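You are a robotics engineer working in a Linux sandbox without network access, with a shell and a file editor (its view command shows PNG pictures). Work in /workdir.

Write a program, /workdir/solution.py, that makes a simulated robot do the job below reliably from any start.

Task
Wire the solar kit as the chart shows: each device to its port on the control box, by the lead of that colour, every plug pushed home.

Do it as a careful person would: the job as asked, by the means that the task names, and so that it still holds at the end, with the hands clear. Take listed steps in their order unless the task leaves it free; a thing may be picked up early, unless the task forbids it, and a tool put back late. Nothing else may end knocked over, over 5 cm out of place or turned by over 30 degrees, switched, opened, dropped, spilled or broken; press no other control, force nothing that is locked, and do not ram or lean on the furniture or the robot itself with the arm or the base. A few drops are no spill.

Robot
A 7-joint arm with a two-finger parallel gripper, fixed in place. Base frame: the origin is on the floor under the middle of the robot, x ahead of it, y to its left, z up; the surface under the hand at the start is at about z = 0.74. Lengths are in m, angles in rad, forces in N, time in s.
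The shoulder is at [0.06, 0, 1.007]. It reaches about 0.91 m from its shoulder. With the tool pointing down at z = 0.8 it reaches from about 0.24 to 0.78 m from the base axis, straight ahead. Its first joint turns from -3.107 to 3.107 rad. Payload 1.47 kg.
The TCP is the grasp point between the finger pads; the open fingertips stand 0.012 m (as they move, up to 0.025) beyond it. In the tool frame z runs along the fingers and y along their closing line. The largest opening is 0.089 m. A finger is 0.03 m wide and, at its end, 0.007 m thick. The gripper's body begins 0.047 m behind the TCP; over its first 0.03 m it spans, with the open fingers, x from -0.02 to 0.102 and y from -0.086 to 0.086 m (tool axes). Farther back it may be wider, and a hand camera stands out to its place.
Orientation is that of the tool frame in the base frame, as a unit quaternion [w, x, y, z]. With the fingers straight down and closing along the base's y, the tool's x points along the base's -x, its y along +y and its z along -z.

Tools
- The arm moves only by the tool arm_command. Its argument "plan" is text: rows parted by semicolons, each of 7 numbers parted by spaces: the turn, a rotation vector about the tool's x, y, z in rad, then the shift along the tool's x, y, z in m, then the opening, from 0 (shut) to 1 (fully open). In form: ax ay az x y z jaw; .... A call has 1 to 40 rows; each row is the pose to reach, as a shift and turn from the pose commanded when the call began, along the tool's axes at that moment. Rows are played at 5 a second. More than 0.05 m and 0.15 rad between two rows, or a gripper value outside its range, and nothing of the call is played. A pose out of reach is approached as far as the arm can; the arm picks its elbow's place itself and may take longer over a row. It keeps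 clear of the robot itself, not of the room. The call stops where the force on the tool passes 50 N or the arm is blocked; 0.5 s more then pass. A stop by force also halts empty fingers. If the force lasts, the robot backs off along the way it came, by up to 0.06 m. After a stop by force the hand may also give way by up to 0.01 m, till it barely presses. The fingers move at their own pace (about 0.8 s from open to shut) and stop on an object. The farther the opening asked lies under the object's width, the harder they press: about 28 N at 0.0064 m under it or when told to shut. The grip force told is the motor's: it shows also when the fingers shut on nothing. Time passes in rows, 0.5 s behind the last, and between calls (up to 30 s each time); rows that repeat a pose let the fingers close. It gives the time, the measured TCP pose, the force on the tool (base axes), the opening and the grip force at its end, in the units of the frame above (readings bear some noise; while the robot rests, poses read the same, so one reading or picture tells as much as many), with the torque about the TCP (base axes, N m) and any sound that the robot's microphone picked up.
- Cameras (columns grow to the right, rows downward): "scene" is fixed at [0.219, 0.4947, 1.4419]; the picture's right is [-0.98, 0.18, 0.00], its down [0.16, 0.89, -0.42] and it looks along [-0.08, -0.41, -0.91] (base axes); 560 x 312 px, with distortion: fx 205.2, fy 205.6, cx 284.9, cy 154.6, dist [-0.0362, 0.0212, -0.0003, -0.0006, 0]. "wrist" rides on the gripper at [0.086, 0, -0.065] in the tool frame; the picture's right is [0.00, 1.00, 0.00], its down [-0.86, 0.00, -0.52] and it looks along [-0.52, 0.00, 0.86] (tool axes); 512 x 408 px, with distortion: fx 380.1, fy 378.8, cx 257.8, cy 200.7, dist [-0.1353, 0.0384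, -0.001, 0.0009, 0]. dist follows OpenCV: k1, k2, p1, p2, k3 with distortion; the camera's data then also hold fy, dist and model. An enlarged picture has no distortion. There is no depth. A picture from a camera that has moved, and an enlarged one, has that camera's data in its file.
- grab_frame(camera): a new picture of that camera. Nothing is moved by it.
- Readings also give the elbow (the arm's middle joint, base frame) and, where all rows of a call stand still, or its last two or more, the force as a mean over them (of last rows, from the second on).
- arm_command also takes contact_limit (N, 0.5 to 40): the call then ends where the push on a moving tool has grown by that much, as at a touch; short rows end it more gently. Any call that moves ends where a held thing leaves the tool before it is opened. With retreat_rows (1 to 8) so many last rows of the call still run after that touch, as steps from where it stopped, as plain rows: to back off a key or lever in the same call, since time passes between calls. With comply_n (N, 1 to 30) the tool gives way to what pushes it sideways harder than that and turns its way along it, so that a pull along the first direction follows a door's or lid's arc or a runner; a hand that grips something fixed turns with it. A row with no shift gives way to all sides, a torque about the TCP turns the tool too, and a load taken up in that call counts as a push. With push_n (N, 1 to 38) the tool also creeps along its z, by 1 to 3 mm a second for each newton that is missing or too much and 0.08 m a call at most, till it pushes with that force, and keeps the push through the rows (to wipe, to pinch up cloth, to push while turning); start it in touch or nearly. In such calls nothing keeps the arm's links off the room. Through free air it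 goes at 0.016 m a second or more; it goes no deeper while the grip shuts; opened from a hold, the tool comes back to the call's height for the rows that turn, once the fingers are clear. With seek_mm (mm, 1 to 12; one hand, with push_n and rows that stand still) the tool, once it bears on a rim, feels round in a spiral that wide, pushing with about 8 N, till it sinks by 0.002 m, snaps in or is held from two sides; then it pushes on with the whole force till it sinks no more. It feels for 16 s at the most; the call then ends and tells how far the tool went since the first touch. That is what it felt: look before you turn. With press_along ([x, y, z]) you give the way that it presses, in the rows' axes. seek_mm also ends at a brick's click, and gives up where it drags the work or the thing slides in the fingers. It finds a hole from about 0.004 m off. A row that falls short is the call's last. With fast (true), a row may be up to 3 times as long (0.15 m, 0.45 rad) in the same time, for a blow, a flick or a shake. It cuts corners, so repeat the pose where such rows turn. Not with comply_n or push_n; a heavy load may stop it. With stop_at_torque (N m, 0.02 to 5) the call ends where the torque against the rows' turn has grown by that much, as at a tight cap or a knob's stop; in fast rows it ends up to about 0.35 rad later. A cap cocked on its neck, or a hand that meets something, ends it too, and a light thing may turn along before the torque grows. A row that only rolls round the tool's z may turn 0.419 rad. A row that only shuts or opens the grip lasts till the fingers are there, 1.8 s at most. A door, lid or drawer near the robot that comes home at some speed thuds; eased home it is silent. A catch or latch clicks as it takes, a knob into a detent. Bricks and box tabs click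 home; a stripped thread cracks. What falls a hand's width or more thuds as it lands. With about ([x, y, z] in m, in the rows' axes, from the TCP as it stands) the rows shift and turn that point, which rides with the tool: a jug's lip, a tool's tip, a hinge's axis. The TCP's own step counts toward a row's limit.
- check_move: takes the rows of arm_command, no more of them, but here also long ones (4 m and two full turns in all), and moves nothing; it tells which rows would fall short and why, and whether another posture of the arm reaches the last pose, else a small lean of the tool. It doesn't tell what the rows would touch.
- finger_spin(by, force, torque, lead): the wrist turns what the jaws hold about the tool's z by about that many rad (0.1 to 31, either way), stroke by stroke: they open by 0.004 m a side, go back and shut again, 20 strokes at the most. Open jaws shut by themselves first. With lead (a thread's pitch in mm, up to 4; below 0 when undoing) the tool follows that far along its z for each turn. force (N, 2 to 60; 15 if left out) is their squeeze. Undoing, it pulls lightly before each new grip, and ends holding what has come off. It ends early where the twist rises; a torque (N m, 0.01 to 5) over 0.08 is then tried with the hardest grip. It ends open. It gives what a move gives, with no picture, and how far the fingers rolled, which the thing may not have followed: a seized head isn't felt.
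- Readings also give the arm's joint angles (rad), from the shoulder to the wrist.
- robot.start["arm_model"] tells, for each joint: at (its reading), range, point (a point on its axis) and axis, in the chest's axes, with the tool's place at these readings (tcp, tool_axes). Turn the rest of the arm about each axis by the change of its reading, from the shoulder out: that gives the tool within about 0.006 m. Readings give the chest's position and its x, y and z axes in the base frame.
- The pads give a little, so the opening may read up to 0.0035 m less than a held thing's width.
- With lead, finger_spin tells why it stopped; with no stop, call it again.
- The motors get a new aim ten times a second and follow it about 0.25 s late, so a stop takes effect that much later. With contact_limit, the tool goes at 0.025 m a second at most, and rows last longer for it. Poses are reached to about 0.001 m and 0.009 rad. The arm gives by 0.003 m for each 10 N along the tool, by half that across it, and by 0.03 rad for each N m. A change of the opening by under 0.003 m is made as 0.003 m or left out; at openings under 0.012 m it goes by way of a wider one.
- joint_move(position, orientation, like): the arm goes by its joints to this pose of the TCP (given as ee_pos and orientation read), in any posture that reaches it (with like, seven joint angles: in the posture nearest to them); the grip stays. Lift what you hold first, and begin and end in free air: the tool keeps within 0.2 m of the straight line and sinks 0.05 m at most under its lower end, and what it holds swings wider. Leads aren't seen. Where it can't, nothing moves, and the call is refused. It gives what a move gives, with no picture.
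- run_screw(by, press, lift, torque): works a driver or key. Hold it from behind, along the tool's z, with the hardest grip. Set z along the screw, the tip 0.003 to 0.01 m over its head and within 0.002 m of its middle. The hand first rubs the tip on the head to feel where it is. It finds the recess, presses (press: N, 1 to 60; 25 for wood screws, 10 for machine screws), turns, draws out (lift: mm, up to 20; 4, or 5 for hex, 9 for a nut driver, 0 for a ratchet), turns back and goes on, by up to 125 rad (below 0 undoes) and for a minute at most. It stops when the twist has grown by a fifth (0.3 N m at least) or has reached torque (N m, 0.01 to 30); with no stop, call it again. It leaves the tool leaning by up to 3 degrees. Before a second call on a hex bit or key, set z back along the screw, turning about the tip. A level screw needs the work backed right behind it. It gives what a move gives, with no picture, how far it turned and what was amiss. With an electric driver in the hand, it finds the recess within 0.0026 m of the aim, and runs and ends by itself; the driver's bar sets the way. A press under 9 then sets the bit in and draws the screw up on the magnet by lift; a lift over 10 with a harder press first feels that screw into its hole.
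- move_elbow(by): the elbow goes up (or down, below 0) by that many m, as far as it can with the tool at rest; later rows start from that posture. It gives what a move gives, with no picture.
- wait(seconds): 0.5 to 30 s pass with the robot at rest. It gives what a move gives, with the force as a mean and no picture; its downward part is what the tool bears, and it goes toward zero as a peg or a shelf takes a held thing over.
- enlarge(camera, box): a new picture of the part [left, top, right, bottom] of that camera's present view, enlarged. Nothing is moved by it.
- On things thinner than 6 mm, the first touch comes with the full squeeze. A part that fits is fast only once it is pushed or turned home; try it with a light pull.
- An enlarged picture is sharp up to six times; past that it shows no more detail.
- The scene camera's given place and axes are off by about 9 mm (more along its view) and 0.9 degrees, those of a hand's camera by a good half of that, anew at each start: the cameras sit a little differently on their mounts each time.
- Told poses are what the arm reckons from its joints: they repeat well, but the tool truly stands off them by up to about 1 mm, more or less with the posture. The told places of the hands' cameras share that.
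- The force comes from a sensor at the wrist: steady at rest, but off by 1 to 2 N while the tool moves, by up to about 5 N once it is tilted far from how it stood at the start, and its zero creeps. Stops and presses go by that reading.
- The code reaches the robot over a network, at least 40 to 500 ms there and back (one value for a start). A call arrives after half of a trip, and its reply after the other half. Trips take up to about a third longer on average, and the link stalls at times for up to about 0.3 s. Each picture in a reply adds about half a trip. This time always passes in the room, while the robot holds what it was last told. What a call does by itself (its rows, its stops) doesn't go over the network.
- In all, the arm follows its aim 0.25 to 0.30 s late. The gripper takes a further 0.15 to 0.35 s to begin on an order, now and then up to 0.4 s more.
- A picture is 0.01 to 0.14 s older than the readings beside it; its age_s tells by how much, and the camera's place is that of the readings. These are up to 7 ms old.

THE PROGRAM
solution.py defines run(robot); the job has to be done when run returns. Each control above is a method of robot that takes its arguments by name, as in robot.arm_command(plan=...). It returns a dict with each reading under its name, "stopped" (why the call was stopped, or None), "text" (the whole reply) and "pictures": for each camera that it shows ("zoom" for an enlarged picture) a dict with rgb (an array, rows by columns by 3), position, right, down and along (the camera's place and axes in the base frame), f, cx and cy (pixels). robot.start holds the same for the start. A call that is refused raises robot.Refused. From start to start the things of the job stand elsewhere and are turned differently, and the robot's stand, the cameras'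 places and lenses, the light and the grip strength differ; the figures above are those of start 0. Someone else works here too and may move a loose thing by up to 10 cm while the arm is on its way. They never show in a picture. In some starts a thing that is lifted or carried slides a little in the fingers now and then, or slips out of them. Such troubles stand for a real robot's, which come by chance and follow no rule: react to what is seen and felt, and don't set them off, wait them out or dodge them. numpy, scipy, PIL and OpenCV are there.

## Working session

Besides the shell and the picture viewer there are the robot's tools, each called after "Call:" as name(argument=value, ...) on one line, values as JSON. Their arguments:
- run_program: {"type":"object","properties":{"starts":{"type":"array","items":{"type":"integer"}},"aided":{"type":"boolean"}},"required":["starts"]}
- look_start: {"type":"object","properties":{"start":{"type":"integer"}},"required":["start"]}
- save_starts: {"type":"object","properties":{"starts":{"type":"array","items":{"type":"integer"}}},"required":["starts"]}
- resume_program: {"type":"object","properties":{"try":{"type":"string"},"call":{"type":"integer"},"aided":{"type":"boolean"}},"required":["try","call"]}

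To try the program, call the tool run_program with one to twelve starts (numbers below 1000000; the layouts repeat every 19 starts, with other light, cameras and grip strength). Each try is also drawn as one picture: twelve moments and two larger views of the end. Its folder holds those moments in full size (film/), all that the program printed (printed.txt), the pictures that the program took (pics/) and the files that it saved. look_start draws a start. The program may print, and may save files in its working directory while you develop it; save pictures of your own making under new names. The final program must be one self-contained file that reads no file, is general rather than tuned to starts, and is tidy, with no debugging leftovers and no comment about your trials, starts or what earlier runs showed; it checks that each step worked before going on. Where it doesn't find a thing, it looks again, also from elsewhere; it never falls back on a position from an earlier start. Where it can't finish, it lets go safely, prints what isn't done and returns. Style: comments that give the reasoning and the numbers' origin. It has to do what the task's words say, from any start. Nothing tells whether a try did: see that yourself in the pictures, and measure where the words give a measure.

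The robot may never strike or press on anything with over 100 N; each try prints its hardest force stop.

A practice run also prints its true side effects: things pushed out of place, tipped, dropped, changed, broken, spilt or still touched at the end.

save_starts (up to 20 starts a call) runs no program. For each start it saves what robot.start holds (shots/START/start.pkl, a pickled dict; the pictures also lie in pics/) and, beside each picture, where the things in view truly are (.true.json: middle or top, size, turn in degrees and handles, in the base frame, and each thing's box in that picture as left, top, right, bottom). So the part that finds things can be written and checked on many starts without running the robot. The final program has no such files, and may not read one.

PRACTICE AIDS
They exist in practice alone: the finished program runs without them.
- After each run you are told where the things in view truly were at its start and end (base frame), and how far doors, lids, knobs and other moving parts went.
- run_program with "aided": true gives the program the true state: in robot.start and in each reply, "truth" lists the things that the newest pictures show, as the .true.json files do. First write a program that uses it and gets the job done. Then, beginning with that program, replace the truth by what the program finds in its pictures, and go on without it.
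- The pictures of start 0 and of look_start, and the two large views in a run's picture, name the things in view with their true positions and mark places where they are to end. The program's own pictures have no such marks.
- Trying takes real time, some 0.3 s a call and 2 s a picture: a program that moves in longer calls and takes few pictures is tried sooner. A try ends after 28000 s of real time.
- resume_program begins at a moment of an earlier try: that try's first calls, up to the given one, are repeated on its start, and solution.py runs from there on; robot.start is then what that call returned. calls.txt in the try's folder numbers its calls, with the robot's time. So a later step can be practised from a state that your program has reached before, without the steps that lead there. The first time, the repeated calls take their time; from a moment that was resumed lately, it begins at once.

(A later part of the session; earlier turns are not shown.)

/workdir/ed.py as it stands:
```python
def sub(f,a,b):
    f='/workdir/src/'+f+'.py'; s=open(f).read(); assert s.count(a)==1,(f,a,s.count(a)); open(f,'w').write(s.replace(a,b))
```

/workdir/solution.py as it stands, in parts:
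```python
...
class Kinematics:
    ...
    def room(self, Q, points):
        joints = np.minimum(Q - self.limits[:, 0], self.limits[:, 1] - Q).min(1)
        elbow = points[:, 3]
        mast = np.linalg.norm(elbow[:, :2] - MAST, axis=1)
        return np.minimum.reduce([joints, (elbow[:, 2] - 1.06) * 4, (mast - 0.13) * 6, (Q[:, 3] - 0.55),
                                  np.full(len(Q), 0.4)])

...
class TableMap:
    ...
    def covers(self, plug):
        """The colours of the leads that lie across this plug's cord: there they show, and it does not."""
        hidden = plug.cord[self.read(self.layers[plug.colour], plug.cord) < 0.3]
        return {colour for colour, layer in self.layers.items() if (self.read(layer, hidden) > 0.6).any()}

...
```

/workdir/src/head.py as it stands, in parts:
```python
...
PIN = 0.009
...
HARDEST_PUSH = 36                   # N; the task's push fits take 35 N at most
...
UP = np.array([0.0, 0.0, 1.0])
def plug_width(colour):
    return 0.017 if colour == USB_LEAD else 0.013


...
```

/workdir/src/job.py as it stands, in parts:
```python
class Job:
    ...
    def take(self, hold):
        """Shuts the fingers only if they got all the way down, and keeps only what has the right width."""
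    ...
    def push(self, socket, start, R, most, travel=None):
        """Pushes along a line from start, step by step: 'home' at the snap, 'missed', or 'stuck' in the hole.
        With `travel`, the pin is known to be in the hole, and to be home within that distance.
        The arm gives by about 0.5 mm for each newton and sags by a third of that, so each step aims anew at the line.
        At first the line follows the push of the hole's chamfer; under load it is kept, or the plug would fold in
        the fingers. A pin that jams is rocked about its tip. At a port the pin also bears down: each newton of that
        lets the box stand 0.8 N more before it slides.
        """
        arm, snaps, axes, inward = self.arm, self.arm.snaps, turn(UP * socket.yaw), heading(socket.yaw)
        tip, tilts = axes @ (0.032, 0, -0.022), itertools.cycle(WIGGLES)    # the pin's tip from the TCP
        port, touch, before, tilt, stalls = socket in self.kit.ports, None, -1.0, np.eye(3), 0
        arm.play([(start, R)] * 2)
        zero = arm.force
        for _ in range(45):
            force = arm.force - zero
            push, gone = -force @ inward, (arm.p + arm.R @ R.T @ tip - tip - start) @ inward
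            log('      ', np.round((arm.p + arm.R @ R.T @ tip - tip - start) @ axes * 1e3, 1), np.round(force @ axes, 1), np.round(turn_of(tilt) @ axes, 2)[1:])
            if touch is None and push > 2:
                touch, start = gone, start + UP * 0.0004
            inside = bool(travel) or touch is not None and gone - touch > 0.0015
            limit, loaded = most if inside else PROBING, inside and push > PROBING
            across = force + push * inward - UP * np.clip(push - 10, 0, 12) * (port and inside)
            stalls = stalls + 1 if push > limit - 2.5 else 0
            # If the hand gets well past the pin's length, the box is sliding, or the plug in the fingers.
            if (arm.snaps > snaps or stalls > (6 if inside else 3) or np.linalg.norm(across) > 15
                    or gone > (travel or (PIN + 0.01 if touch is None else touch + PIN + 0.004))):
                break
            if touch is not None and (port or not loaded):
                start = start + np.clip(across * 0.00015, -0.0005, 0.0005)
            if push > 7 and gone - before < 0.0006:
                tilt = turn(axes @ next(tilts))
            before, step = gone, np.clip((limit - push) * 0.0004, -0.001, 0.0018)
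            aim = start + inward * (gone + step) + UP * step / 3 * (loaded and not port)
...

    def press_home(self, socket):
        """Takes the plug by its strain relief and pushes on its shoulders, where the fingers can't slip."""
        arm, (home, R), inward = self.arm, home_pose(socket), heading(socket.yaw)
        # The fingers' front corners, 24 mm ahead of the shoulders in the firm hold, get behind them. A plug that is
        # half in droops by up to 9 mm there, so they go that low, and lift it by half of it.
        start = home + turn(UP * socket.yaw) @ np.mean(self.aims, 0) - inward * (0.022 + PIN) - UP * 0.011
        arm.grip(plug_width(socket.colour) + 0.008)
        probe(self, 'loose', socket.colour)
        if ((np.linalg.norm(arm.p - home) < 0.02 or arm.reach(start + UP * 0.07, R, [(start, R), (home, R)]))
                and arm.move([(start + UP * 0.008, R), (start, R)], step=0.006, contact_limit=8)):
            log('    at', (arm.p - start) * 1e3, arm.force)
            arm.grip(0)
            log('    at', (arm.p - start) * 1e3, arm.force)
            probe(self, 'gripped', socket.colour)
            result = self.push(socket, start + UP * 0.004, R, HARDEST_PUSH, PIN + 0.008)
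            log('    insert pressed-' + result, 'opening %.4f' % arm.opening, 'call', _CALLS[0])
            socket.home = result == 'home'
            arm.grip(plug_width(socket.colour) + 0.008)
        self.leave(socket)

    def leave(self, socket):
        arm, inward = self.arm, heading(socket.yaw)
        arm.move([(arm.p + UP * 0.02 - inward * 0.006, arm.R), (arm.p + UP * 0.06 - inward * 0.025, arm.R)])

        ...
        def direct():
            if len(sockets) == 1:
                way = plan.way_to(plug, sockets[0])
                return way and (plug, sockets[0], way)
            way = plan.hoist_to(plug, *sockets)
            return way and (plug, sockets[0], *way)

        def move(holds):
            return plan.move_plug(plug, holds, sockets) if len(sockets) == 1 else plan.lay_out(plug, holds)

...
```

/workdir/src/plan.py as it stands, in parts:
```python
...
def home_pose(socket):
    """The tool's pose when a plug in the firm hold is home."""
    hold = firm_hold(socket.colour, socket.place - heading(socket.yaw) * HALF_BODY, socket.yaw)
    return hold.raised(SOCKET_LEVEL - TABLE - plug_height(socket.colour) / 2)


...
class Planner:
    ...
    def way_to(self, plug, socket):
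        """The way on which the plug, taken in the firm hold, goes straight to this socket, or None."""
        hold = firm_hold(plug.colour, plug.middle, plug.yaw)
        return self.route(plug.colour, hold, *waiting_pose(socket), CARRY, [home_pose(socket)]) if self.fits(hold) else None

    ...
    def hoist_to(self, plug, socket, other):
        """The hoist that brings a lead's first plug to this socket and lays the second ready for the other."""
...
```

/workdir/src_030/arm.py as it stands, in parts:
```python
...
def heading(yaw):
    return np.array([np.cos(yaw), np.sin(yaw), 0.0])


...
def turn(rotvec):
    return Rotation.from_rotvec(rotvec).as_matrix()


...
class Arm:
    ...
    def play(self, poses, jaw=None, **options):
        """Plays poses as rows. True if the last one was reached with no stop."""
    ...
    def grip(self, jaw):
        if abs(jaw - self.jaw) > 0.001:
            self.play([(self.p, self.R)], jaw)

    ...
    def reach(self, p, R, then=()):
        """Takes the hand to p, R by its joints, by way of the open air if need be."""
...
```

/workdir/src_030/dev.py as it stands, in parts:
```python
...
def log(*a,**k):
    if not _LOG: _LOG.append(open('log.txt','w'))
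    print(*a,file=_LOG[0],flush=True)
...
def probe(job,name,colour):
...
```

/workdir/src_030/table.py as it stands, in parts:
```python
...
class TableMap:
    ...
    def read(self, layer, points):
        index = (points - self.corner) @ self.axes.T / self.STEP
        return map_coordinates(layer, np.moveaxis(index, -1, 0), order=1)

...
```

```bash
cd /workdir && cat src/see.py; cat ex35.py ex36.py; ls runs 2>/dev/null | tail -12; ls
```

```text
class Picture:
    """A picture with its camera; mount is the camera's shift and turn from where it is told to be."""

    def __init__(self, data, mount=np.zeros(6)):
        self.data, self.rgb = data, data['rgb']
        self.height, self.width = self.rgb.shape[:2]
        told = Rotation.from_matrix(np.array([data['right'], data['down'], data['along']]).T).as_matrix()
        self.c, self.R = data['position'] + told @ mount[:3], told @ turn(mount[3:])
        self.K = np.array([[data['f'], 0, data['cx']], [0, data.get('fy', data['f']), data['cy']], [0, 0, 1.0]])
        self.dist = np.array(data.get('dist', np.zeros(5)), float)

    def rays(self, pixels):
        flat = cv2.undistortPoints(np.array(pixels, float).reshape(-1, 1, 2), self.K, self.dist).reshape(-1, 2)
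        return unit(np.c_[flat, np.ones(len(flat))] @ self.R.T)

    def on_level(self, pixels, z):
        rays = self.rays(pixels)
        return self.c + rays * ((z - self.c[2]) / rays[:, 2:])

    def pixels(self, points):
        local = (np.asarray(points) - self.c) @ self.R
        x, y = (np.clip(local[..., k] / np.maximum(local[..., 2], 1e-3), -2, 2) for k in (0, 1))
        k1, k2, p1, p2, k3 = self.dist
        r2 = x * x + y * y
        radial = 1 + r2 * (k1 + r2 * (k2 + r2 * k3))
        u = x * radial + 2 * p1 * x * y + p2 * (r2 + 2 * x * x)
        v = y * radial + 2 * p2 * x * y + p1 * (r2 + 2 * y * y)
        return np.stack([self.K[0, 0] * u + self.K[0, 2], self.K[1, 1] * v + self.K[1, 2]], -1)

    def sample(self, points, hidden=None):
        """The colours at a grid of points, and which of them show in the picture."""
        uv = self.pixels(points).astype(np.float32)
        inside = (uv > 0).all(-1) & (uv < (self.width - 1, self.height - 1)).all(-1)
        if hidden is not None:
            inside &= cv2.remap(hidden, uv[..., 0], uv[..., 1], cv2.INTER_NEAREST) == 0
        return cv2.remap(self.rgb, uv[..., 0], uv[..., 1], cv2.INTER_CUBIC).astype(np.float32), inside


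def blurred(image, across, down=0):
    return cv2.GaussianBlur(image, (0, 0), sigmaX=across, sigmaY=down)


def hull(pixels):
    return cv2.convexHull(np.asarray(pixels, np.float32))[:, 0]


def block(x, y, z):
    return np.array(list(itertools.product(x, y, z)), float)


def is_orange(rgb):
    hue, saturation, value = cv2.split(cv2.cvtColor(rgb.astype(np.float32), cv2.COLOR_RGB2HSV))
    return (hue > 17) & (hue < 31.5) & (saturation > 0.64) & (value > 45)


def find_box(picture):
    """(overlap, middle of the port face, heading into that face) of the best orange box outline."""
    orange = is_orange(blurred(picture.rgb, 0.7)).astype(np.uint8)
    count, labels, stats, _ = cv2.connectedComponentsWithStats(cv2.morphologyEx(orange, cv2.MORPH_OPEN, np.ones((2, 2))))
    corners = block((-BOX[0] / 2, BOX[0] / 2), (-BOX[1] / 2, BOX[1] / 2), (TABLE, TABLE + BOX[2]))
    best = (0.0, None, None)
    for k in 1 + np.argsort(-stats[1:, cv2.CC_STAT_AREA])[:5]:
        seen = hull(np.argwhere(labels == k)[:, ::-1])
        middle = picture.on_level(seen.mean(0), TABLE + BOX[2] / 2)[0]
        if stats[k, cv2.CC_STAT_AREA] < 100 or not 0.3 < np.hypot(*middle[:2]) < 1.0:
            continue

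        def miss(x):
            model = hull(picture.pixels(corners @ turn(UP * x[2]).T + (x[0], x[1], 0)))
            both = cv2.intersectConvexConvex(model, seen)[0]
            return 1 - both / (cv2.contourArea(model) + cv2.contourArea(seen) - both)

        facing = np.arctan2(middle[1], middle[0])
        for yaw in facing + np.array([-0.5, 0, 0.5]):
            x = np.array([*middle[:2], yaw])
            fit = minimize(miss, x, method='Nelder-Mead', options=dict(
                initial_simplex=[x, *(x + np.diag([0.02, 0.02, 0.2]))], xatol=5e-4, fatol=1e-3))
            if 1 - fit.fun > best[0] and abs(fit.x[2] - facing) < 1.1:
                best = (1 - fit.fun, np.array([*fit.x[:2], SOCKET_LEVEL]) - heading(fit.x[2]) * BOX[0] / 2, fit.x[2])
    return best


def ruler(half, step):
    return np.arange(-int(half / step), int(half / step) + 1) * step


@dataclass
class Spot:
    """Something that looks like a socket in a picture."""
    score: float
    picture: Picture
    pixel: np.ndarray
    usb: bool
    ground: np.ndarray          # the colour of the face around it
    shade: float                # the face's brightness over that of the rim, which is the same grey on all sockets

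    def place(self, level=SOCKET_LEVEL):
        return self.picture.on_level(self.pixel, level)[0]

    def kind(self):
        """What the face around the socket looks like."""
        redness = np.log((self.ground[0] + 1) / (self.ground[1] + 1))
        if self.usb:
            return 'brown' if redness > 0.3 and self.shade < 0.8 else None
        return 'teal' if redness < -0.22 else None if redness > 0.35 else 'dark' if self.shade < 0.47 else 'pale'


def socket_spots(picture, middle, yaw, usb, reach):
    """Places that look like a socket on the upright face through `middle`, within reach (sideways, up) of it.

    Each patch of the face is explained as an even ground, a hole and a rim; the score is the share of the
    patch's contrast that hole and rim account for. The best comes first.
    """
    pixel = np.linalg.norm(middle - picture.c) / picture.K[0, 0]
    step = np.clip(pixel * 0.7, 0.0002, 0.0005)
    x, y = np.meshgrid(ruler(0.0105 if usb else 0.007, step), ruler(0.007, step))
    edge = np.maximum(np.abs(x) - 0.00655, np.abs(y) - 0.0028) if usb else np.hypot(x, y) - 0.00325
    # Seen from above, the face is foreshortened, so it is more blurred up and down than sideways.
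    blur = pixel / step * np.array([1, 1 / np.hypot(*unit(middle - picture.c)[:2])])
    hole, outer = (blurred(np.clip((d - edge) / step + 0.5, 0, 1), *blur) for d in (0, 0.00065))
    window = edge < 0.0037
    basis, upper = np.linalg.qr(np.stack([np.ones_like(x), hole, outer - hole], -1)[window])
    a, b = np.meshgrid(ruler(reach[0] + x.max(), step), ruler(reach[1] + y.max(), step))
    grid = middle + a[..., None] * left_of(yaw) + b[..., None] * UP
    rgb, inside = picture.sample(grid)
    grey = blurred(rgb.mean(2), *0.8 * blur).astype(float)

    def swept(image, weights):
        kernel = np.zeros(x.shape)
        kernel[window] = weights
        return cv2.filter2D(image, -1, kernel)

    parts = np.stack([swept(grey, column) for column in basis.T], -1)
    contrast = swept(grey ** 2, 1) - parts[..., 0] ** 2
    ground, dark, rim = np.moveaxis(parts @ np.linalg.inv(upper).T, -1, 0)
    score = (parts[..., 1:] ** 2).sum(-1) / (contrast + window.sum() * 0.5)
    peak = (score == cv2.dilate(score, np.ones(x.shape))) & (swept(inside.astype(float), 1) > window.sum() - 1)
    peak &= (np.abs(a) <= reach[0]) & (np.abs(b) <= reach[1]) & (dark < 0.5 * np.maximum(rim, 0)) & (rim > dark) & (score > 0.25)
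    spots = []
    for i, j in np.argwhere(peak):
        near = score[i - 1:i + 2, j - 1:j + 2]
        dx, dy = ((s[0] - s[2]) / (2 * (s[0] - 2 * s[1] + s[2]) - 1e-12) for s in (near[1], near[:, 1]))
        place = grid[i, j] + (dx * left_of(yaw) + dy * UP) * step
        patch = cv2.getRectSubPix(rgb, x.shape[::-1], (int(j), int(i)))
        spots.append(Spot(score[i, j], picture, picture.pixels(place), usb, np.median(patch[edge > 0.0015], 0),
                          ground[i, j] / max(ground[i, j] + rim[i, j], 1)))
    return sorted(spots, key=lambda spot: -spot.score)


def tint(rgb):
    logs = np.log(np.maximum(rgb, 0) + 4)
    return logs[..., ::2] - logs[..., 1:2], logs.mean(-1)


def share(chroma, light, colour):
    """From 0 to 1: how much of each pixel is this lead. Chroma and light are given relative to the wood."""
    size = np.hypot(*TINTS[colour])
    a, b = np.float32(TINTS[colour] / size)
    along, across = chroma[..., 0] * a + chroma[..., 1] * b, np.abs(chroma[..., 0] * b - chroma[..., 1] * a)
    part = np.clip((along / size - 0.2) / 0.5, 0, 1) * np.clip((0.17 + 0.3 * along - across) / 0.1, 0, 1)
    if colour == 'white':
        return part * np.clip((light - 0.05) / 0.3, 0, 1) * (along < 2 * size)
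    return part * np.clip((light + 1.7) / 0.3, 0, 1)


def plug_shape(colour):
    """A plug's body and its strain relief as two convex point sets; x runs towards the pin."""
    def ring(x, radius):
        angles = np.linspace(0, 2 * np.pi, 20, endpoint=False)
        return np.c_[np.full(20, x), radius * np.cos(angles), radius * np.sin(angles)]

    y, z, bevel = plug_width(colour) / 2, plug_height(colour) / 2, 0.0009
    body = np.vstack([block((x,), (less - y, y - less), (less - z, z - less)) if colour == USB_LEAD else ring(x, y - less)
                      for end in (-1, 1) for x, less in ((end * HALF_BODY, bevel), (end * (HALF_BODY - bevel), 0))])
    shell = [block((HALF_BODY, HALF_BODY + PIN), (-0.006, 0.006), (-0.0022, 0.0022))] * (colour == USB_LEAD)
    return [body, np.vstack([ring(-HALF_BODY, 0.004), ring(-HALF_BODY - 0.01, 0.003)]), *shell]


def fit_plug(picture, colour, wood, pose, x, spread, rear_only=False):
    """Fits a plug's outline to a close picture. pose(x) gives its middle and axes, spread how far x may stray.

    Returns x and the share of the outline's area that disagrees with the picture.
    """
    shape = plug_shape(colour)

    def depth(parts, x, pixels):
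        middle, axes = pose(x)
        depths = []
        for part in parts:
            corners = picture.pixels(middle + part @ axes.T)
            corners = corners[cv2.convexHull(np.float32(corners), returnPoints=False)[:, 0]]    # in full precision
            inward = unit(np.roll(corners, -1, 0) - corners)[:, ::-1] * (-1, 1)
            depths.append((pixels @ inward.T - (corners * inward).sum(1)).min(1))
        return np.max(depths, 0)

    guess = x = np.array(x, float)
    spread = np.array(spread)
    millimetre = 0.001 * picture.K[0, 0] / np.linalg.norm(pose(x)[0] - picture.c)
    chroma, light = tint(cv2.GaussianBlur(picture.rgb.astype(np.float32), (0, 0), 1.2))
    # Between the fingers or under the hand, a white plug is only about as bright as the open wood.
    seen = share(chroma - wood[:2], light - wood[2] + (0.9 if colour == 'white' else 0.5), colour)
    stride = max(1, int(millimetre / 3))
    grid = np.mgrid[:picture.width:stride, :picture.height:stride].reshape(2, -1).T
    cord = block((-HALF_BODY - 0.008, -0.05), (-0.005, 0.005), (-0.008, 0.004))
    left_out = (cord, block((0.008, 0.04), (-0.02, 0.02), (0, 0.007))) if rear_only else (cord,)
    for band, blur in ((5, 0.8), (2, 0.2)):
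        pixels = grid[(depth(shape, x, grid) > -band * millimetre) & (depth(left_out, x, grid) < 0)]
        if len(pixels) < 50:
            return x, 1.0
        wanted = cv2.GaussianBlur(seen, (0, 0), blur * millimetre)[pixels[:, 1], pixels[:, 0]]

        def drawn(x):
            return 0.5 + 0.5 * np.tanh(depth(shape, x, pixels) / (1.4 * blur * millimetre))

        x = least_squares(lambda x: np.r_[(drawn(x) - wanted) * 4 * stride / millimetre, (x - guess) / spread], x,
                          bounds=(guess - 3.5 * spread, guess + 3.5 * spread), x_scale=spread, ftol=1e-3, max_nfev=12).x
    return x, np.abs(drawn(x) - wanted).sum() / max(drawn(x).sum(), 1)
def restored(robot,f):
    robot.start.update(MODEL0); robot=counted(robot); S=pickle.load(open(f,'rb'))
    robot.start.setdefault('pictures',{})
    if 'wrist' not in robot.start['pictures']: robot.start['pictures']['wrist']=robot.grab_frame(camera='wrist')['pictures']['wrist']
    job=Job(robot); k=job.kit; k.origin,k.yaw=S['origin'],S['yaw']; k.set_box(S['box'],S['box_yaw']); job.arm.gap=k.gap; job.eye.mount=S['mount']; k.row_known=True
    for s,(p,y,f) in zip(k.sockets,S['sockets']): s.place,s.yaw,s.filled,s.home=p,y,f,f
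    job.table=TableMap(k.origin,k.yaw,k.is_open); job.table.wood=S['wood']
    return job
def restored(robot,f):
    robot.start.update(MODEL0); robot=counted(robot); S=pickle.loads(f)
    robot.start.setdefault('pictures',{})
    if 'wrist' not in robot.start['pictures']: robot.start['pictures']['wrist']=robot.grab_frame(camera='wrist')['pictures']['wrist']
    job=Job(robot); k=job.kit; k.origin,k.yaw=S['origin'],S['yaw']; k.set_box(S['box'],S['box_yaw']); job.arm.gap=k.gap; job.eye.mount=S['mount']; k.row_known=True
    for s,(p,y,f) in zip(k.sockets,S['sockets']): s.place,s.yaw,s.filled,s.home=p,y,f,f
    job.table=TableMap(k.origin,k.yaw,k.is_open); job.table.wood=S['wood']
    return job
STATE=b'\x80\x04\x95\xe5\t\x00\x00\x00\x00\x00\x00}\x94(\x8c\x06layers\x94}\x94\x8c\x04wood\x94\x8c\x16numpy._core.multiarray\x94\x8c\x0c_reconstruct\x94\x93\x94\x8c\x05numpy\x94\x8c\x07ndarray\x94\x93\x94K\x00\x85\x94C\x01b\x94\x87\x94R\x94(K\x01K\x03\x85\x94h\x07\x8c\x05dtype\x94\x93\x94\x8c\x02f4\x94\x89\x88\x87\x94R\x94(K\x03\x8c\x01<\x94NNNJ\xff\xff\xff\xffJ\xff\xff\xff\xffK\x00t\x94b\x89C\x0c\x00I2>H\x00\xd6\xbe\x92,\x98@\x94t\x94b\x8c\x06origin\x94h\x06h\tK\x00\x85\x94h\x0b\x87\x94R\x94(K\x01K\x03\x85\x94h\x10\x8c\x02f8\x94\x89\x88\x87\x94R\x94(K\x03h\x14NNNJ\xff\xff\xff\xffJ\xff\xff\xff\xffK\x00t\x94b\x89C\x18\x8aUpl\xe6\xbc\xe1?3\x97CQ\xfb\x11\xb6?\xcd\xcc\xcc\xcc\xcc\xcc\xe8?\x94t\x94b\x8c\x03yaw\x94h\x04\x8c\x06scalar\x94\x93\x94h\x10\x8c\x02f8\x94\x89\x88\x87\x94R\x94(K\x03h\x14NNNJ\xff\xff\xff\xffJ\xff\xff\xff\xffK\x00t\x94bC\x08\xc1]Bw1\x06P?\x94\x86\x94R\x94\x8c\x03box\x94h\x06h\tK\x00\x85\x94h\x0b\x87\x94R\x94(K\x01K\x03\x85\x94h\x1f\x89C\x18.\xa1\x02\x1fzT\xe2?be\x8e\x02h\xcd\xb5?\xcd\xcc\xcc\xcc\xcc\xcc\xe8?\x94t\x94b\x8c\x07box_yaw\x94h%h(C\x08\xbe\x87\x97\xf6\x07\xcd\xa8\xbf\x94\x86\x94R\x94\x8c\x05mount\x94h\x06h\tK\x00\x85\x94h\x0b\x87\x94R\x94(K\x01K\x06\x85\x94h\x1f\x89C0\x9a11\x13i\x15q\xbfd\xc5V\x03Dbs?\xa2\xfa\x1f\x84\x06dK\xbf\x8a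]T|\xca\x82a\xbf\x9e\xa1\xd9\xd2&bx?2,\xc1\x81\x0fN\x84?\x94t\x94b\x8c\x01q\x94h\x06h\tK\x00\x85\x94h\x0b\x87\x94R\x94(K\x01K\x07\x85\x94h\x1f\x89C8J\x0c\x02+\x87\x16\xff\xbfm\xe7\xfb\xa9\xf1\xd2\xe1\xbfJ\x0c\x02+\x87\x16\xf1?\x85\xebQ\xb8\x1e\x85\xfd?w\xbe\x9f\x1a/\xdd\xd4?{\x14\xaeG\xe1z\xfc?X9\xb4\xc8v\xbe\x03@\x94t\x94b\x8c\x05tried\x94]\x94\x8c\x07plug in\x94\x8c\x04blue\x94h\x06h\tK\x00\x85\x94h\x0b\x87\x94R\x94(K\x01K\x03\x85\x94h\x1f\x89C\x186~\xe1\xb27\xba\xd4?ZN)Ao\x8b\xb6?\x16\xd9\xce\xf7S\xe3\xe7?\x94t\x94b\x87\x94a\x8c\x07sockets\x94]\x94(h\x06h\tK\x00\x85\x94h\x0b\x87\x94R\x94(K\x01K\x03\x85\x94h\x1f\x89C\x18\x18\x83/\x86\x9fr\xe2?\'\xf4\x87j&\x9e\xc4?\xcd\xcc\xcc\xcc\xcc\xcc\xe8?\x94t\x94bh7\x89\x87\x94h\x06h\tK\x00\x85\x94h\x0b\x87\x94R\x94(K\x01K\x03\x85\x94h\x1f\x89C\x18#\x12\x99\xd2\x8cc\xe2?\xd8&\xcfk\xda\x84\xbf?\xcd\xcc\xcc\xcc\xcc\xcc\xe8?\x94t\x94bh7\x89\x87\x94h\x06h\tK\x00\x85\x94h\x0b\x87\x94R\x94(K\x01K\x03\x85\x94h\x1f\x89C\x18.\xa1\x02\x1fzT\xe2?be\x8e\x02h\xcd\xb5?\xcd\xcc\xcc\xcc\xcc\xcc\xe8?\x94t\x94bh7\x88\x87\x94h\x06h\tK\x00\x85\x94h\x0b\x87\x94R\x94(K\x01K\x03\x85\x94h\x1f\x89C\x1890lkgE\xe2?\xd8G\x9b2\xeb+\xa8?\xcd\xcc\xcc\xcc\xcc\xcc\xe8?\x94t\x94bh7\x89\x87\x94h\x06h\tK\x00\x85\x94h\x0b\x87\x94R\x94(K\x01K\x03\x85\x94h\x1f\x89C\x18D\xbf\xd5\xb7T6\xe2?\xb0\x13g\x80\x19\xf4\x82?\xcd\xcc\xcc\xcc\xcc\xcc\xe8?\x94t\x94bh7\x89\x87\x94h\x06h\tK\x00\x85\x94h\x0b\x87\x94R\x94(K\x01K\x03\x85\x94h\x1f\x89C\x18O\xd0\xce\x9c\x8d\xba\xe1?/o\x8c\xcd\x91\xa6\xd7?\xcd\xcc\xcc\xcc\xcc\xcc\xe8?\x94t\x94bh,\x89\x87\x94h\x06h\tK\x00\x85\x94h\x0b\x87\x94R\x94(K\x01K\x03\x85\x94h\x1f\x89C\x18\xda\xe1rB\xed\xbb\xe1?T\x98\xe3o\xf3\xf1\xcf?\xcd\xcc\xcc\xcc\xcc\xcc\xe8?\x94t\x94bh,\x89\x87\x94h\x06h\tK\x00\x85\x94h\x0b\x87\x94R\x94(K\x01K\x03\x85\x94h\x1f\x89C\x18\xb5\x00\xaa1\x7f\xbd\xe1?\xf6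]2\x0c\xb4&\xb7\xbf\xcd\xcc\xcc\xcc\xcc\xcc\xe8?\x94t\x94bh,\x89\x87\x94h\x06h\tK\x00\x85\x94h\x0b\x87\x94R\x94(K\x01K\x03\x85\x94h\x1f\x89C\x18\x1d\xb9kT\x8f\xbf\xe1?\x0c:\xedi\x04\xaa\xc9\xbf\xcd\xcc\xcc\xcc\xcc\xcc\xe8?\x94t\x94bh,\x89\x87\x94h\x06h\tK\x00\x85\x94h\x0b\x87\x94R\x94(K\x01K\x03\x85\x94h\x1f\x89C\x18\x86\xc2e\'\xca\xc0\xe1?!\x16a\xc6\xf2\'\xd5\xbf\xcd\xcc\xcc\xcc\xcc\xcc\xe8?\x94t\x94bh,\x89\x87\x94e\x8c\x05start\x94}\x94(\x8c\tarm_model\x94}\x94(\x8c\x02at\x94]\x94(G?\xf0\xeeX\xa3/D\x91G\xbf\xda\xe0"\x14&\xferG?q)\x88\x8f\x86\x1aaG?\xff\xff\xe0\x8a\xef\xb2\xabG?Y\xb9\x0e\xa9\xe6\xee\xb7G?\xf8\xf9\xf0\x1b\x86nDG\xc0\x00\xa3\xa7\xda\xa4\xfc\xa4e\x8c\x05range\x94]\x94(]\x94(G\xc0\x08oD\x91)\x88\x90G@\x08oD\x91)\x88\x90e]\x94(G\xc0\x002V\xff\xc1\x15\xdfG@\x00y\xd5\xe4\xa3\x83\'e]\x94(G\xc0\x08oD\x91)\x88\x90G@\x08oD\x91)\x88\x90e]\x94(G\xbf\xaa\xce\xee\x0f<\xb3\xe5G@\tE\xbc\x01\xa3n/e]\x94(G\xc0\x08oD\x91)\x88\x90G@\x08oD\x91)\x88\x90e]\x94(G\xbf\xfa\x87i\xec,\xe4eG@\x08\xda\x80If{_e]\x94(G\xc0\x08oD\x91)\x88\x90G@\x08oD\x91)\x88\x90ee\x8c\x05point\x94]\x94(]\x94(G?\xae\xb8Q\xeb\x85\x1e\xb8G\x00\x00\x00\x00\x00\x00\x00\x00G\x00\x00\x00\x00\x00\x00\x00\x00e]\x94(G?\xae\xb8Q\xeb\x85\x1e\xb8G\x00\x00\x00\x00\x00\x00\x00\x00G\x00\x00\x00\x00\x00\x00\x00\x00e]\x94(G?V\xf0\x06\x8d\xb8\xba\xc7G\xbf\xba\xa6L/\x83{JG?\xd1\x1e\xb8Q\xeb\x85\x1fe]\x94(G?\x99J\xf4\xf0\xd8D\xd0G\xbf\xaf\xd8\xad\xab\x9fU\x9bG?\xd2~\xf9\xdb"\xd0\xe5e]\x94(G?\xc8\x8c\xe7\x03\xaf\xb7\xe9G?\xcei\xadB\xc3\xc9\xefG?\xd7@N\xa4\xa8\xc1Ue]\x94(G?\xc8\x8c\xe7\x03\xaf\xb7\xe9G?\xcei\xadB\xc3\xc9\xefG?\xd7@N\xa4\xa8\xc1Ue]\x94(G?\xcdL\x98_\x06\xf6\x94G?\xd3t\xbcj~\xf9\xdbG?\xd1\x0b\x0f\'\xbb/\xecee\x8c\x04axis\x94]\x94(]\x94(G\x00\x00\x00\x00\x00\x00\x00\x00G\x00\x00\x00\x00\x00\x00\x00\x00G?\xf0\x00\x00\x00\x00\x00\x00e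]\x94(G\xbf\xeb\xe3S\xf7\xce\xd9\x17G?\xdfb\xb6\xae}VmG\x00\x00\x00\x00\x00\x00\x00\x00e]\x94(G\xbf\xc9\x96R\xbd<6\x11G\xbf\xd6\xbd<6\x114\x05G?\xed8\x1d}\xbfH\x80e]\x94(G\xbf\xeb\xf2\x12\xd7s\x18\xfcG?\xdf,\xa5zxl"G\xbf[\xdaQ\x19\xce\x07_e]\x94(G?\xdf,\xa5zxl"G?\xeb\xf2\x12\xd7s\x18\xfcG\xbf\x83\x0b\xe0\xde\xd2\x88\xcee]\x94(G\xbf\xeb\xf2\x12\xd7s\x18\xfcG?\xdf,\xa5zxl"G\xbf\x1a6\xe2\xeb\x1cC-e]\x94(G?3\xa9*0U2aG?:6\xe2\xeb\x1cC-G\xbf\xf0\x00\x00\x00\x00\x00\x00ee\x8c\x06slides\x94]\x94(\x89\x89\x89\x89\x89\x89\x89e\x8c\x03tcp\x94]\x94(G?\xcdL\x98_\x06\xf6\x94G?\xd3t\xbcj~\xf9\xdbG?\xbd\xd2\xf1\xa9\xfb\xe7me\x8c\ttool_axes\x94]\x94(]\x94(G\xbf\xf0\x00\x00\x00\x00\x00\x00G\xbf3\xa9*0U2aG\xbf3\xa9*0U2ae]\x94(G\xbf3\xa9*0U2aG?\xf0\x00\x00\x00\x00\x00\x00G?:6\xe2\xeb\x1cC-e]\x94(G?3\xa9*0U2aG?:6\xe2\xeb\x1cC-G\xbf\xf0\x00\x00\x00\x00\x00\x00eeu\x8c\x0echest position\x94]\x94(G\xbf\x1a6\xe2\xeb\x1cC-G\xbf\x1a6\xe2\xeb\x1cC-G?\xf0\x1b\xdaQ\x19\xce\x07e\x8c\nchest axes\x94]\x94(]\x94(G?\xf0\x00\x00\x00\x00\x00\x00G?:6\xe2\xeb\x1cC-G\x00\x00\x00\x00\x00\x00\x00\x00e]\x94(G\xbf:6\xe2\xeb\x1cC-G?\xf0\x00\x00\x00\x00\x00\x00G\x00\x00\x00\x00\x00\x00\x00\x00e]\x94(G\x00\x00\x00\x00\x00\x00\x00\x00G\x00\x00\x00\x00\x00\x00\x00\x00G?\xf0\x00\x00\x00\x00\x00\x00ee\x8c\x06ee_pos\x94]\x94(G?\xcdIQ\x82\xa9\x93\x0cG?\xd3y\xa6\xb5\x0b\x0f(G?\xf1\xf9\xdb"\xd0\xe5`e\x8c\x0borientation\x94]\x94(G\x00\x00\x00\x00\x00\x00\x00\x00G\x00\x00\x00\x00\x00\x00\x00\x00G?\xf0\x00\x00\x00\x00\x00\x00G\x00\x00\x00\x00\x00\x00\x00\x00e\x8c\x0cjoint angles\x94]\x94(G?\xf0\xed\x91hr\xb0!G\xbf\xda\xf1\xa9\xfb\xe7l\x8bG?h\x93t\xbcj~\xfaG@\x00\x00\x00\x00\x00\x00\x00G?`bM\xd2\xf1\xa9\xfcG?\xf8\xf5\xc2\x8f\\(\xf6G\xc0\x00\xa3\xd7\n=p\xa4e\x8c\x07opening\x94G?\xb6\xbb\x98\xc7\xe2\x82Auu.'

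def run(robot):
    global HARDEST_PUSH
    job=restored(robot,STATE); arm=job.arm; arm.jaw=0; s=job.kit.devices[2]; start,R=arm.p.copy(),home_pose(s)[1]
    s.place=s.place+at_level(start+heading(s.yaw)*(PIN+0.006)-home_pose(s)[0],0)
    r=job.push(s,start,R,17); log('insert',r); probe(job,'pushed','blue'); s.filled=True
    arm.grip(0.021); job.press_home(s)
    L=open('log.txt').read().split('insert',1)[1]; print(' '.join(L.split()))
030_start27
030_start29
030_start39
030_start40
030_start50
031_start29
032_start29
033_start29
034_start29
035_start29
036_start29
037_start29
base.py
build.sh
cam_part.py
cat_im.py
ed.py
ex1.py
ex10.py
ex11.py
ex12.py
ex13.py
ex14.py
ex15.py
ex2.py
ex20.py
ex21.py
ex22.py
ex3.py
ex30.py
ex31.py
ex32.py
ex33.py
ex34.py
ex35.py
ex36.py
ex4.py
ex5.py
ex6.py
ex7.py
ex8.py
ex9.py
he0.npy
kin.py
kin_part.py
lg.sh
m0.py
maps.py
model0.py
pic.py
pics
prof.py
runs
sheet.py
shots
sm.py
solution.py
solution_030.py
src
src_021
src_023
src_030
start0
t1.py
t10.py
t11.py
t12.py
t13.py
t14.py
t15.py
t16.py
t17.py
t18.py
t2.py
t20.py
t21.py
t22.py
t3.py
t4.py
t5.py
t6.py
t7.py
t8.py
t9.py
usb.py
util.py
v
```

```bash
cd /workdir && sed -n 205,232p src/arm.py; sed -n 1,66p src/plan.py; cat runs/037_start29/log.txt | tail -50
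```

```text
            Q, ok, points = self.kin.track(q[None], over, R, 8)
            if ok[0] and self.kin.room(Q, points)[0] > 0.02 and np.abs(Q[0] - q).max() < 1.2:
                yield over, R, Q[0]
        for axes in (R, tool(bearing(-R[:, 0]))):
            for via in sorted(self.kin.postures(aloft(p), axes), key=lambda via: np.abs(via - q).max())[:9:3]:
                yield aloft(p), axes, via

    def reach(self, p, R, then=()):
        """Takes the hand to p, R by its joints, by way of the open air if need be."""
        q = self.posture(p, R, then)[0]
        if q is None:
            return False
        for again in (False, True):
            if again:
                self.move([(aloft(self.p), self.R)])
            if self.path_is_free(self.q, q) and self.jump(p, R, q):
                return True
            for over, axes, via in self.stopovers(p, R, q):
                if (self.path_is_free(self.q, via) and self.path_is_free(via, q, 0.008)
                        and self.jump(over, axes, via) and self.jump(p, R, q)):
                    return True
        log('      NOREACH', p)
        return False


def aloft(p):
    return np.r_[unit(p[:2]) * np.clip(np.hypot(*p[:2]), 0.36, 0.45), max(p[2], 1.1)]


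@dataclass
class Hold:
    """A way to take hold of a lead that lies on the table."""
    p: np.ndarray               # the TCP with the fingertips on the table
    R: np.ndarray
    jaw: float                  # the opening on the way down
    width: float                # what the fingers should then find between them
    tips: float = 0.0           # how far above the table the fingertips stay

    def raised(self, by):
        return self.p + UP * by, self.R


def standing(point, R, jaw):
    """The TCP's place above a point at which the lowest corner of the fingertips touches the table."""
    return at_level(point, TABLE - hand_points(np.zeros(3), R, jaw)[:, 2].min())


def tipped(point, middle, yaw, pitch):
    """Where a point goes that rides with a lying plug when its cord lifts the tail, and the turn that this is."""
    nose, tilt = at_level(middle + heading(yaw) * HALF_BODY, TABLE), turn(left_of(yaw) * pitch)
    return nose + tilt @ (point - nose), tilt


def firm_hold(colour, middle, yaw, pitch=0.0):
    """The hold for plugging in: as deep as the table allows, and far enough back for the tips to clear the socket's face."""
    R, jaw = tool(yaw, LEAN), plug_width(colour) + 0.008
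    p, tilt = tipped(standing(middle - heading(yaw) * GRIP_BACK, R, jaw), middle, yaw, pitch)
    down = standing(p, tilt @ R, jaw)
    return Hold(down, tilt @ R, jaw, plug_width(colour), p[2] - down[2] if pitch else 0.0)


def home_pose(socket):
    """The tool's pose when a plug in the firm hold is home."""
    hold = firm_hold(socket.colour, socket.place - heading(socket.yaw) * HALF_BODY, socket.yaw)
    return hold.raised(SOCKET_LEVEL - TABLE - plug_height(socket.colour) / 2)


def waiting_pose(socket):
    """The tool's pose from which it goes down to a socket, clear of the plugs beside it."""
    home, R = home_pose(socket)
    return at_level(home - heading(socket.yaw) * 0.05, CARRY), R


def finger_zone(along, width, jaw):
    return patch(along, jaw / 2 + 0.008, width / 2 + 0.002)


def spread_out(places, cost, count):
    """Indices of the cheapest places, 6 cm apart: what the joints refuse at one place they mostly refuse near it too."""
    order = np.argsort(cost)
    for _ in range(count):
        if len(order):
            yield order[0]
            order = order[np.linalg.norm(places[order] - places[order[0]], axis=1) > 0.06]


class Planner:
    """Works out from a map of the table how a plug can be got at."""

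    def __init__(self, kit, table):
        self.kit, self.arm, self.table = kit, kit.arm, table

    def share(self, layer, zone, middle, yaw):
       [-0.2  0.2  0.2] [0. 0. 0.] [0. 0.]
       [1.5 0.1 0.3] [0.2 0.1 0. ] [0. 0.]
       [ 4.1  0.2 -0.5] [ 0.2 -0.1  0.1] [0. 0.]
       [5.5 0.5 0.3] [-0.7  0.5 -0.3] [0. 0.]
       [ 6.1 -0.4 -0.2] [-2.5  0.8  0.6] [0. 0.]
       [ 6.4 -0.9 -0.8] [-4.1  0.  -0.1] [0. 0.]
       [ 6.8 -0.6 -1.1] [-6.4 -0.5 -0.3] [0. 0.]
       [ 7.5 -0.1 -0.7] [-9.5 -0.4 -0.4] [0. 0.]
       [ 7.7  0.2 -0.7] [-10.1  -0.9  -1.1] [0. 0.]
       [ 9.1  0.7 -0.5] [-12.6   0.   -0.8] [0.05 0.  ]
       [ 9.3  0.6 -0.4] [-15.6   0.8   0. ] [0.05 0.  ]
       [ 9.9  0.7 -0.5] [-15.2   1.5  -2.1] [0.   0.04]
       [ 9.9  0.7 -0.4] [-16.3   2.2  -1.7] [0.   0.04]
       [10.3  0.3 -0.4] [-15.3   2.7  -2.5] [-0.05  0.  ]
       [10.2  0.5  0.1] [-15.1   2.8  -3. ] [ 0.   -0.04]
       [10.7  0.4  0.6] [-16.    3.9  -1.8] [0.05 0.  ]
       [10.9  0.4  1.3] [-17.8   3.8  -1. ] [0.   0.04]
insert stuck
    PROBE pushed [-0.8  0.2 -0.7] yaw -1 tilt 85 z [0.767, 0.788]
    PROBE loose [-0.8  0.3 -0.7] yaw -1 tilt 85 z [0.767, 0.788]
    at [ 2.4    -2.1844  3.2838] [ 0.3 -0.4 -0.2]
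    at [ 2.4    -1.7844  3.3838] [ 0.   0.5 -0.2]
    PROBE gripped [23.4  1.7  9.2] yaw 2 tilt 85 z [0.767, 0.788]
       [ 2.3 -0.4  0.5] [0. 0. 0.] [0. 0.]
       [ 2.  -0.8 -0.1] [-4.7  0.2  1.7] [0. 0.]
       [ 1.9 -0.4 -1.1] [-7.7 -1.4  1.9] [0. 0.]
       [ 1.3  0.4 -1.3] [-14.   -1.4   2.6] [0.05 0.  ]
       [ 2.   0.4 -0.8] [-13.   -0.8  -0.7] [0.   0.04]
       [ 1.9  0.4 -0.6] [-17.2  -0.6  -0.5] [0.   0.04]
       [2.8 0.7 0. ] [-18.2   0.5  -1.2] [-0.05  0.  ]
       [2.9 0.5 0.2] [-23.2   0.5   0.6] [-0.05  0.  ]
       [2.6 0.2 0.4] [-25.9   1.2   1.9] [ 0.   -0.04]
       [ 2.5 -0.4  0.6] [-31.4   0.7   4.5] [0.05 0.  ]
       [ 3.7 -0.3 -0.7] [-33.3  -0.2   3. ] [0.   0.04]
       [ 3.7 -0.2 -0.6] [-31.2  -0.5   0.1] [0.   0.04]
       [ 4.6 -0.6 -0. ] [-33.8  -0.8  -1.1] [-0.05  0.  ]
       [ 4.7 -0.6 -0. ] [-37.2  -1.9   0.8] [-0.05  0.  ]
       [ 4.4 -0.5 -0.1] [-33.8  -2.2  -0.4] [ 0.   -0.04]
       [ 4.2  0.2 -0.4] [-35.5  -3.   -1.2] [0.05 0.  ]
       [5.  0.7 0.1] [-33.7  -1.   -2.6] [0.   0.04]
       [5.1 0.6 0. ] [-36.6  -0.2  -1.1] [0.   0.04]
       [ 6.3  0.3 -0.6] [-33.7  -0.4  -3.9] [-0.05  0.  ]
    insert pressed-stuck opening 0.0076 call 45
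```

```bash
cd /workdir && cat > e1.py <<'EOF'
from ed import sub
import re
s=open('src/job.py').read()
a=s.index('    def press_home(self, socket):'); b=s.index('    def leave(self, socket):')
s=s[:a]+'''    def press_home(self, socket):
        """Takes the plug by its strain relief and pushes on its shoulders, where the fingers can't slip."""
        arm, (home, R), inward = self.arm, home_pose(socket), heading(socket.yaw)
        # In the firm hold the fingers' front corners are 24 mm ahead of the shoulders and 2 mm over the axis.
        # They go behind the shoulders and just under the axis: a push any lower would jam the pin.
        start = home + turn(UP * socket.yaw) @ np.mean(self.aims, 0) - inward * (0.024 + PIN) - UP * 0.0045
        arm.grip(plug_width(socket.colour) + 0.008)
        probe(self, 'loose', socket.colour)
        if ((np.linalg.norm(arm.p - home) < 0.02 or arm.reach(start + UP * 0.07, R, [(start, R), (home, R)]))
                and arm.move([(start + UP * 0.002, R)], step=0.012, contact_limit=8) and arm.play([(start, R)] * 2)):
            log('    at', (arm.p - start) * 1e3, arm.force)
            arm.grip(0)
            log('    at', (arm.p - start) * 1e3, arm.force)
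            probe(self, 'gripped', socket.colour)
            result = self.push(socket, start, R, HARDEST_PUSH, PIN + 0.008)
            log('    insert pressed-' + result, 'opening %.4f' % arm.opening, 'call', _CALLS[0])
            socket.home = result == 'home'
            arm.grip(plug_width(socket.colour) + 0.008)
        self.leave(socket)

'''+s[b:]
open('src/job.py','w').write(s)
sub('job','''            stalls = stalls + 1 if push > limit - 2.5 else 0
''','''            stalls = stalls + 1 if push > limit - 2.5 and (not inside or gone < deepest + 0.0005) else 0
            deepest = deepest if stalls else gone
''')
sub('job','''port, touch, before, tilt, stalls = socket in self.kit.ports, None, -1.0, np.eye(3), 0''','''port, touch, before, deepest, tilt, stalls = socket in self.kit.ports, None, -1.0, -1.0, np.eye(3), 0''')
sub('job','stalls > (6 if inside else 3)','stalls > (5 if inside else 3)')
EOF
python3 e1.py && sed -i "s/; print(' '.join(L.split()))/; print(' '.join(L.split())[-900:])/" ex36.py && sh build.sh src/plan.py src/job.py m0.py ex36.py
```

```text
(no output)
```

Call:
resume_program(try="030_start29", call=80, aided=true)

```text
start 29: the program ran to its end; ended at 219 s after 44 calls; force stops 0; side effects: none; picture: runs/038_start29/film.png
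truly, at the start (base frame, m): yellow lead middle [0.522, 0.161, 0.742]; yellow plug middle [0.49, 0.025, 0.746], turned 176.0 degrees; yellow plug middle [0.535, 0.022, 0.746], turned 176.0 degrees; red lead middle [0.306, -0.187, 0.742]; red plug middle [0.297, -0.048, 0.746], turned -6.0 degrees; red plug middle [0.342, -0.052, 0.746], turned -6.0 degrees; blue lead middle [0.363, 0.224, 0.742]; blue plug middle [0.325, 0.089, 0.746], turned 174.0 degrees; blue plug middle [0.37, 0.084, 0.746], turned 174.0 degrees; green lead middle [0.518, 0.251, 0.743]; green plug middle [0.479, 0.126, 0.746], turned 156.0 degrees; green plug middle [0.52, 0.108, 0.746], turned 156.0 degrees; white lead middle [0.482, -0.229, 0.742]; white plug middle [0.417, -0.11, 0.745], turned 26.0 degrees; white plug middle [0.457, -0.09, 0.745], turned 26.0 degrees
truly, at the end (base frame, m): yellow lead middle [0.522, 0.161, 0.742]; yellow plug middle [0.491, 0.025, 0.747], turned 176.0 degrees; yellow plug middle [0.535, 0.022, 0.746], turned 176.0 degrees; red lead middle [0.306, -0.187, 0.742]; red plug middle [0.297, -0.048, 0.746], turned -6.0 degrees; red plug middle [0.342, -0.052, 0.746], turned -6.0 degrees; blue lead middle [0.461, -0.013, 0.77]; blue plug middle [0.558, 0.086, 0.776], turned -93.0 degrees; blue plug middle [0.54, -0.09, 0.777], turned 91.0 degrees; white lead middle [0.482, -0.229, 0.742]; white plug middle [0.417, -0.11, 0.745], turned 26.0 degrees; white plug middle [0.457, -0.09, 0.745], turned 26.0 degrees; control box middle [0.628, 0.083, 0.793], turned -93.0 degrees; wiring chart middle [0.81, 0.03, 0.891], turned -88.0 degrees
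stuck PROBE pushed [-1.8 0.3 -0.5] yaw 0 tilt 88 z [0.768, 0.786] PROBE loose [-1.8 0.3 -0.5] yaw 0 tilt 88 z [0.768, 0.786] at [-0. 0.2176 0.0838] [ 0.3 -0.3 -0.4] at [-0. 0.4176 0.0838] [ 0.3 0.2 -0.5] PROBE gripped [29.1 0. 5.2] yaw 0 tilt 88 z [0.768, 0.786] [-0. 0.4 0.2] [0. 0. 0.] [0. 0.] [-0.2 0.1 -1. ] [-3.3 0.8 -0.1] [0. 0.] [-0.3 -0. -1.3] [-7.8 0.4 -0.1] [0. 0.] [-0.5 -0. -0.4] [-9.4 -0.3 -0.8] [0.05 0. ] [-0. -0.8 -1.4] [-12.7 -0.7 -1.1] [0. 0.04] [ 0.4 0.2 -0.9] [-15.4 -0.6 -1.7] [-0.05 0. ] [0.1 0.7 0. ] [-19.2 0.5 0. ] [ 0. -0.04] [ 0.1 -0.1 0.5] [-22.2 0.2 0.2] [0.05 0. ] HEARD : snap 41 [ 4.3 -0.3 0.1] [-16.9 -0.2 -3.5] [0. 0.04] insert pressed-home opening 0.0065 call 42
```

```bash
cd /workdir && cat > e2.py <<'EOF'
from ed import sub
sub('job','''        self.refused = []       # (colour, where it was laid) of each plug that a port did not take
''','')
sub('job','''            refused = [place for name, place in self.refused if name == colour and wanted == 2][-1:]
''','')
sub('job','''                # each by its outer plug, which has the more room, unless that is the one that the port did not take.
                rank = (min(distances) - 0.6 * (wanted == 1) - 0.4 * len(refused) + 0.3 * hindered
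                        + 0.03 * (distance < max(distances))
                        + 0.7 * any(np.linalg.norm((plug.middle - place)[:2]) < 0.06 for place in refused))
''','''                # each by its outer plug, which has the more room.
                rank = min(distances) - 0.6 * (wanted == 1) + 0.3 * hindered + 0.03 * (distance < max(distances))
''')
sub('job','''        def direct():
            if len(sockets) == 1:
                way = plan.way_to(plug, sockets[0])
                return way and (plug, sockets[0], way)
            way = plan.hoist_to(plug, *sockets)
            return way and (plug, sockets[0], *way)
''','''        def straight():
            way = plan.way_to(plug, sockets[0])
            return way and (plug, sockets[0], way)

        def hoisted():
            way = plan.hoist_to(plug, *sockets)
            return way and (plug, sockets[0], *way)
''')
sub('job','''                yield 0.0, 'plug in', 2, direct, self.plug_in
''','''                yield 0.0, 'plug in', 2, straight if len(sockets) == 1 else hoisted, self.plug_in
                if len(sockets) == 2 and not self.table.covers(plug):
                    yield 0.13, 'plug in', 2, straight, self.plug_in
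''')
sub('job','''        for socket, out in outs.items():
            out -= row * (socket in kit.ports)
            socket.home = out < (0.004 if socket.home else 0.0015)
''','''        for socket, out in outs.items():
            socket.home &= bool(out - row * (socket in kit.ports) < 0.004)
''')
sub('kit','''# and has been heard or seen to be home''','''# and has been heard to snap home''')
EOF
python3 e2.py && sh build.sh src/plan.py src/job.py && python3 -m pyflakes solution.py 2>&1 | head; python3 -c "import solution"; grep -h END runs/030_*/log.txt; nproc
```

```text
python3.13: No module named pyflakes
END [] real 1909
END [] real 1990
END [] real 2061
END [] real 2557
END ['LAMP 1 port', 'USB port', 'round lamp', 'radio'] real 3749
END [] real 2167
2
```

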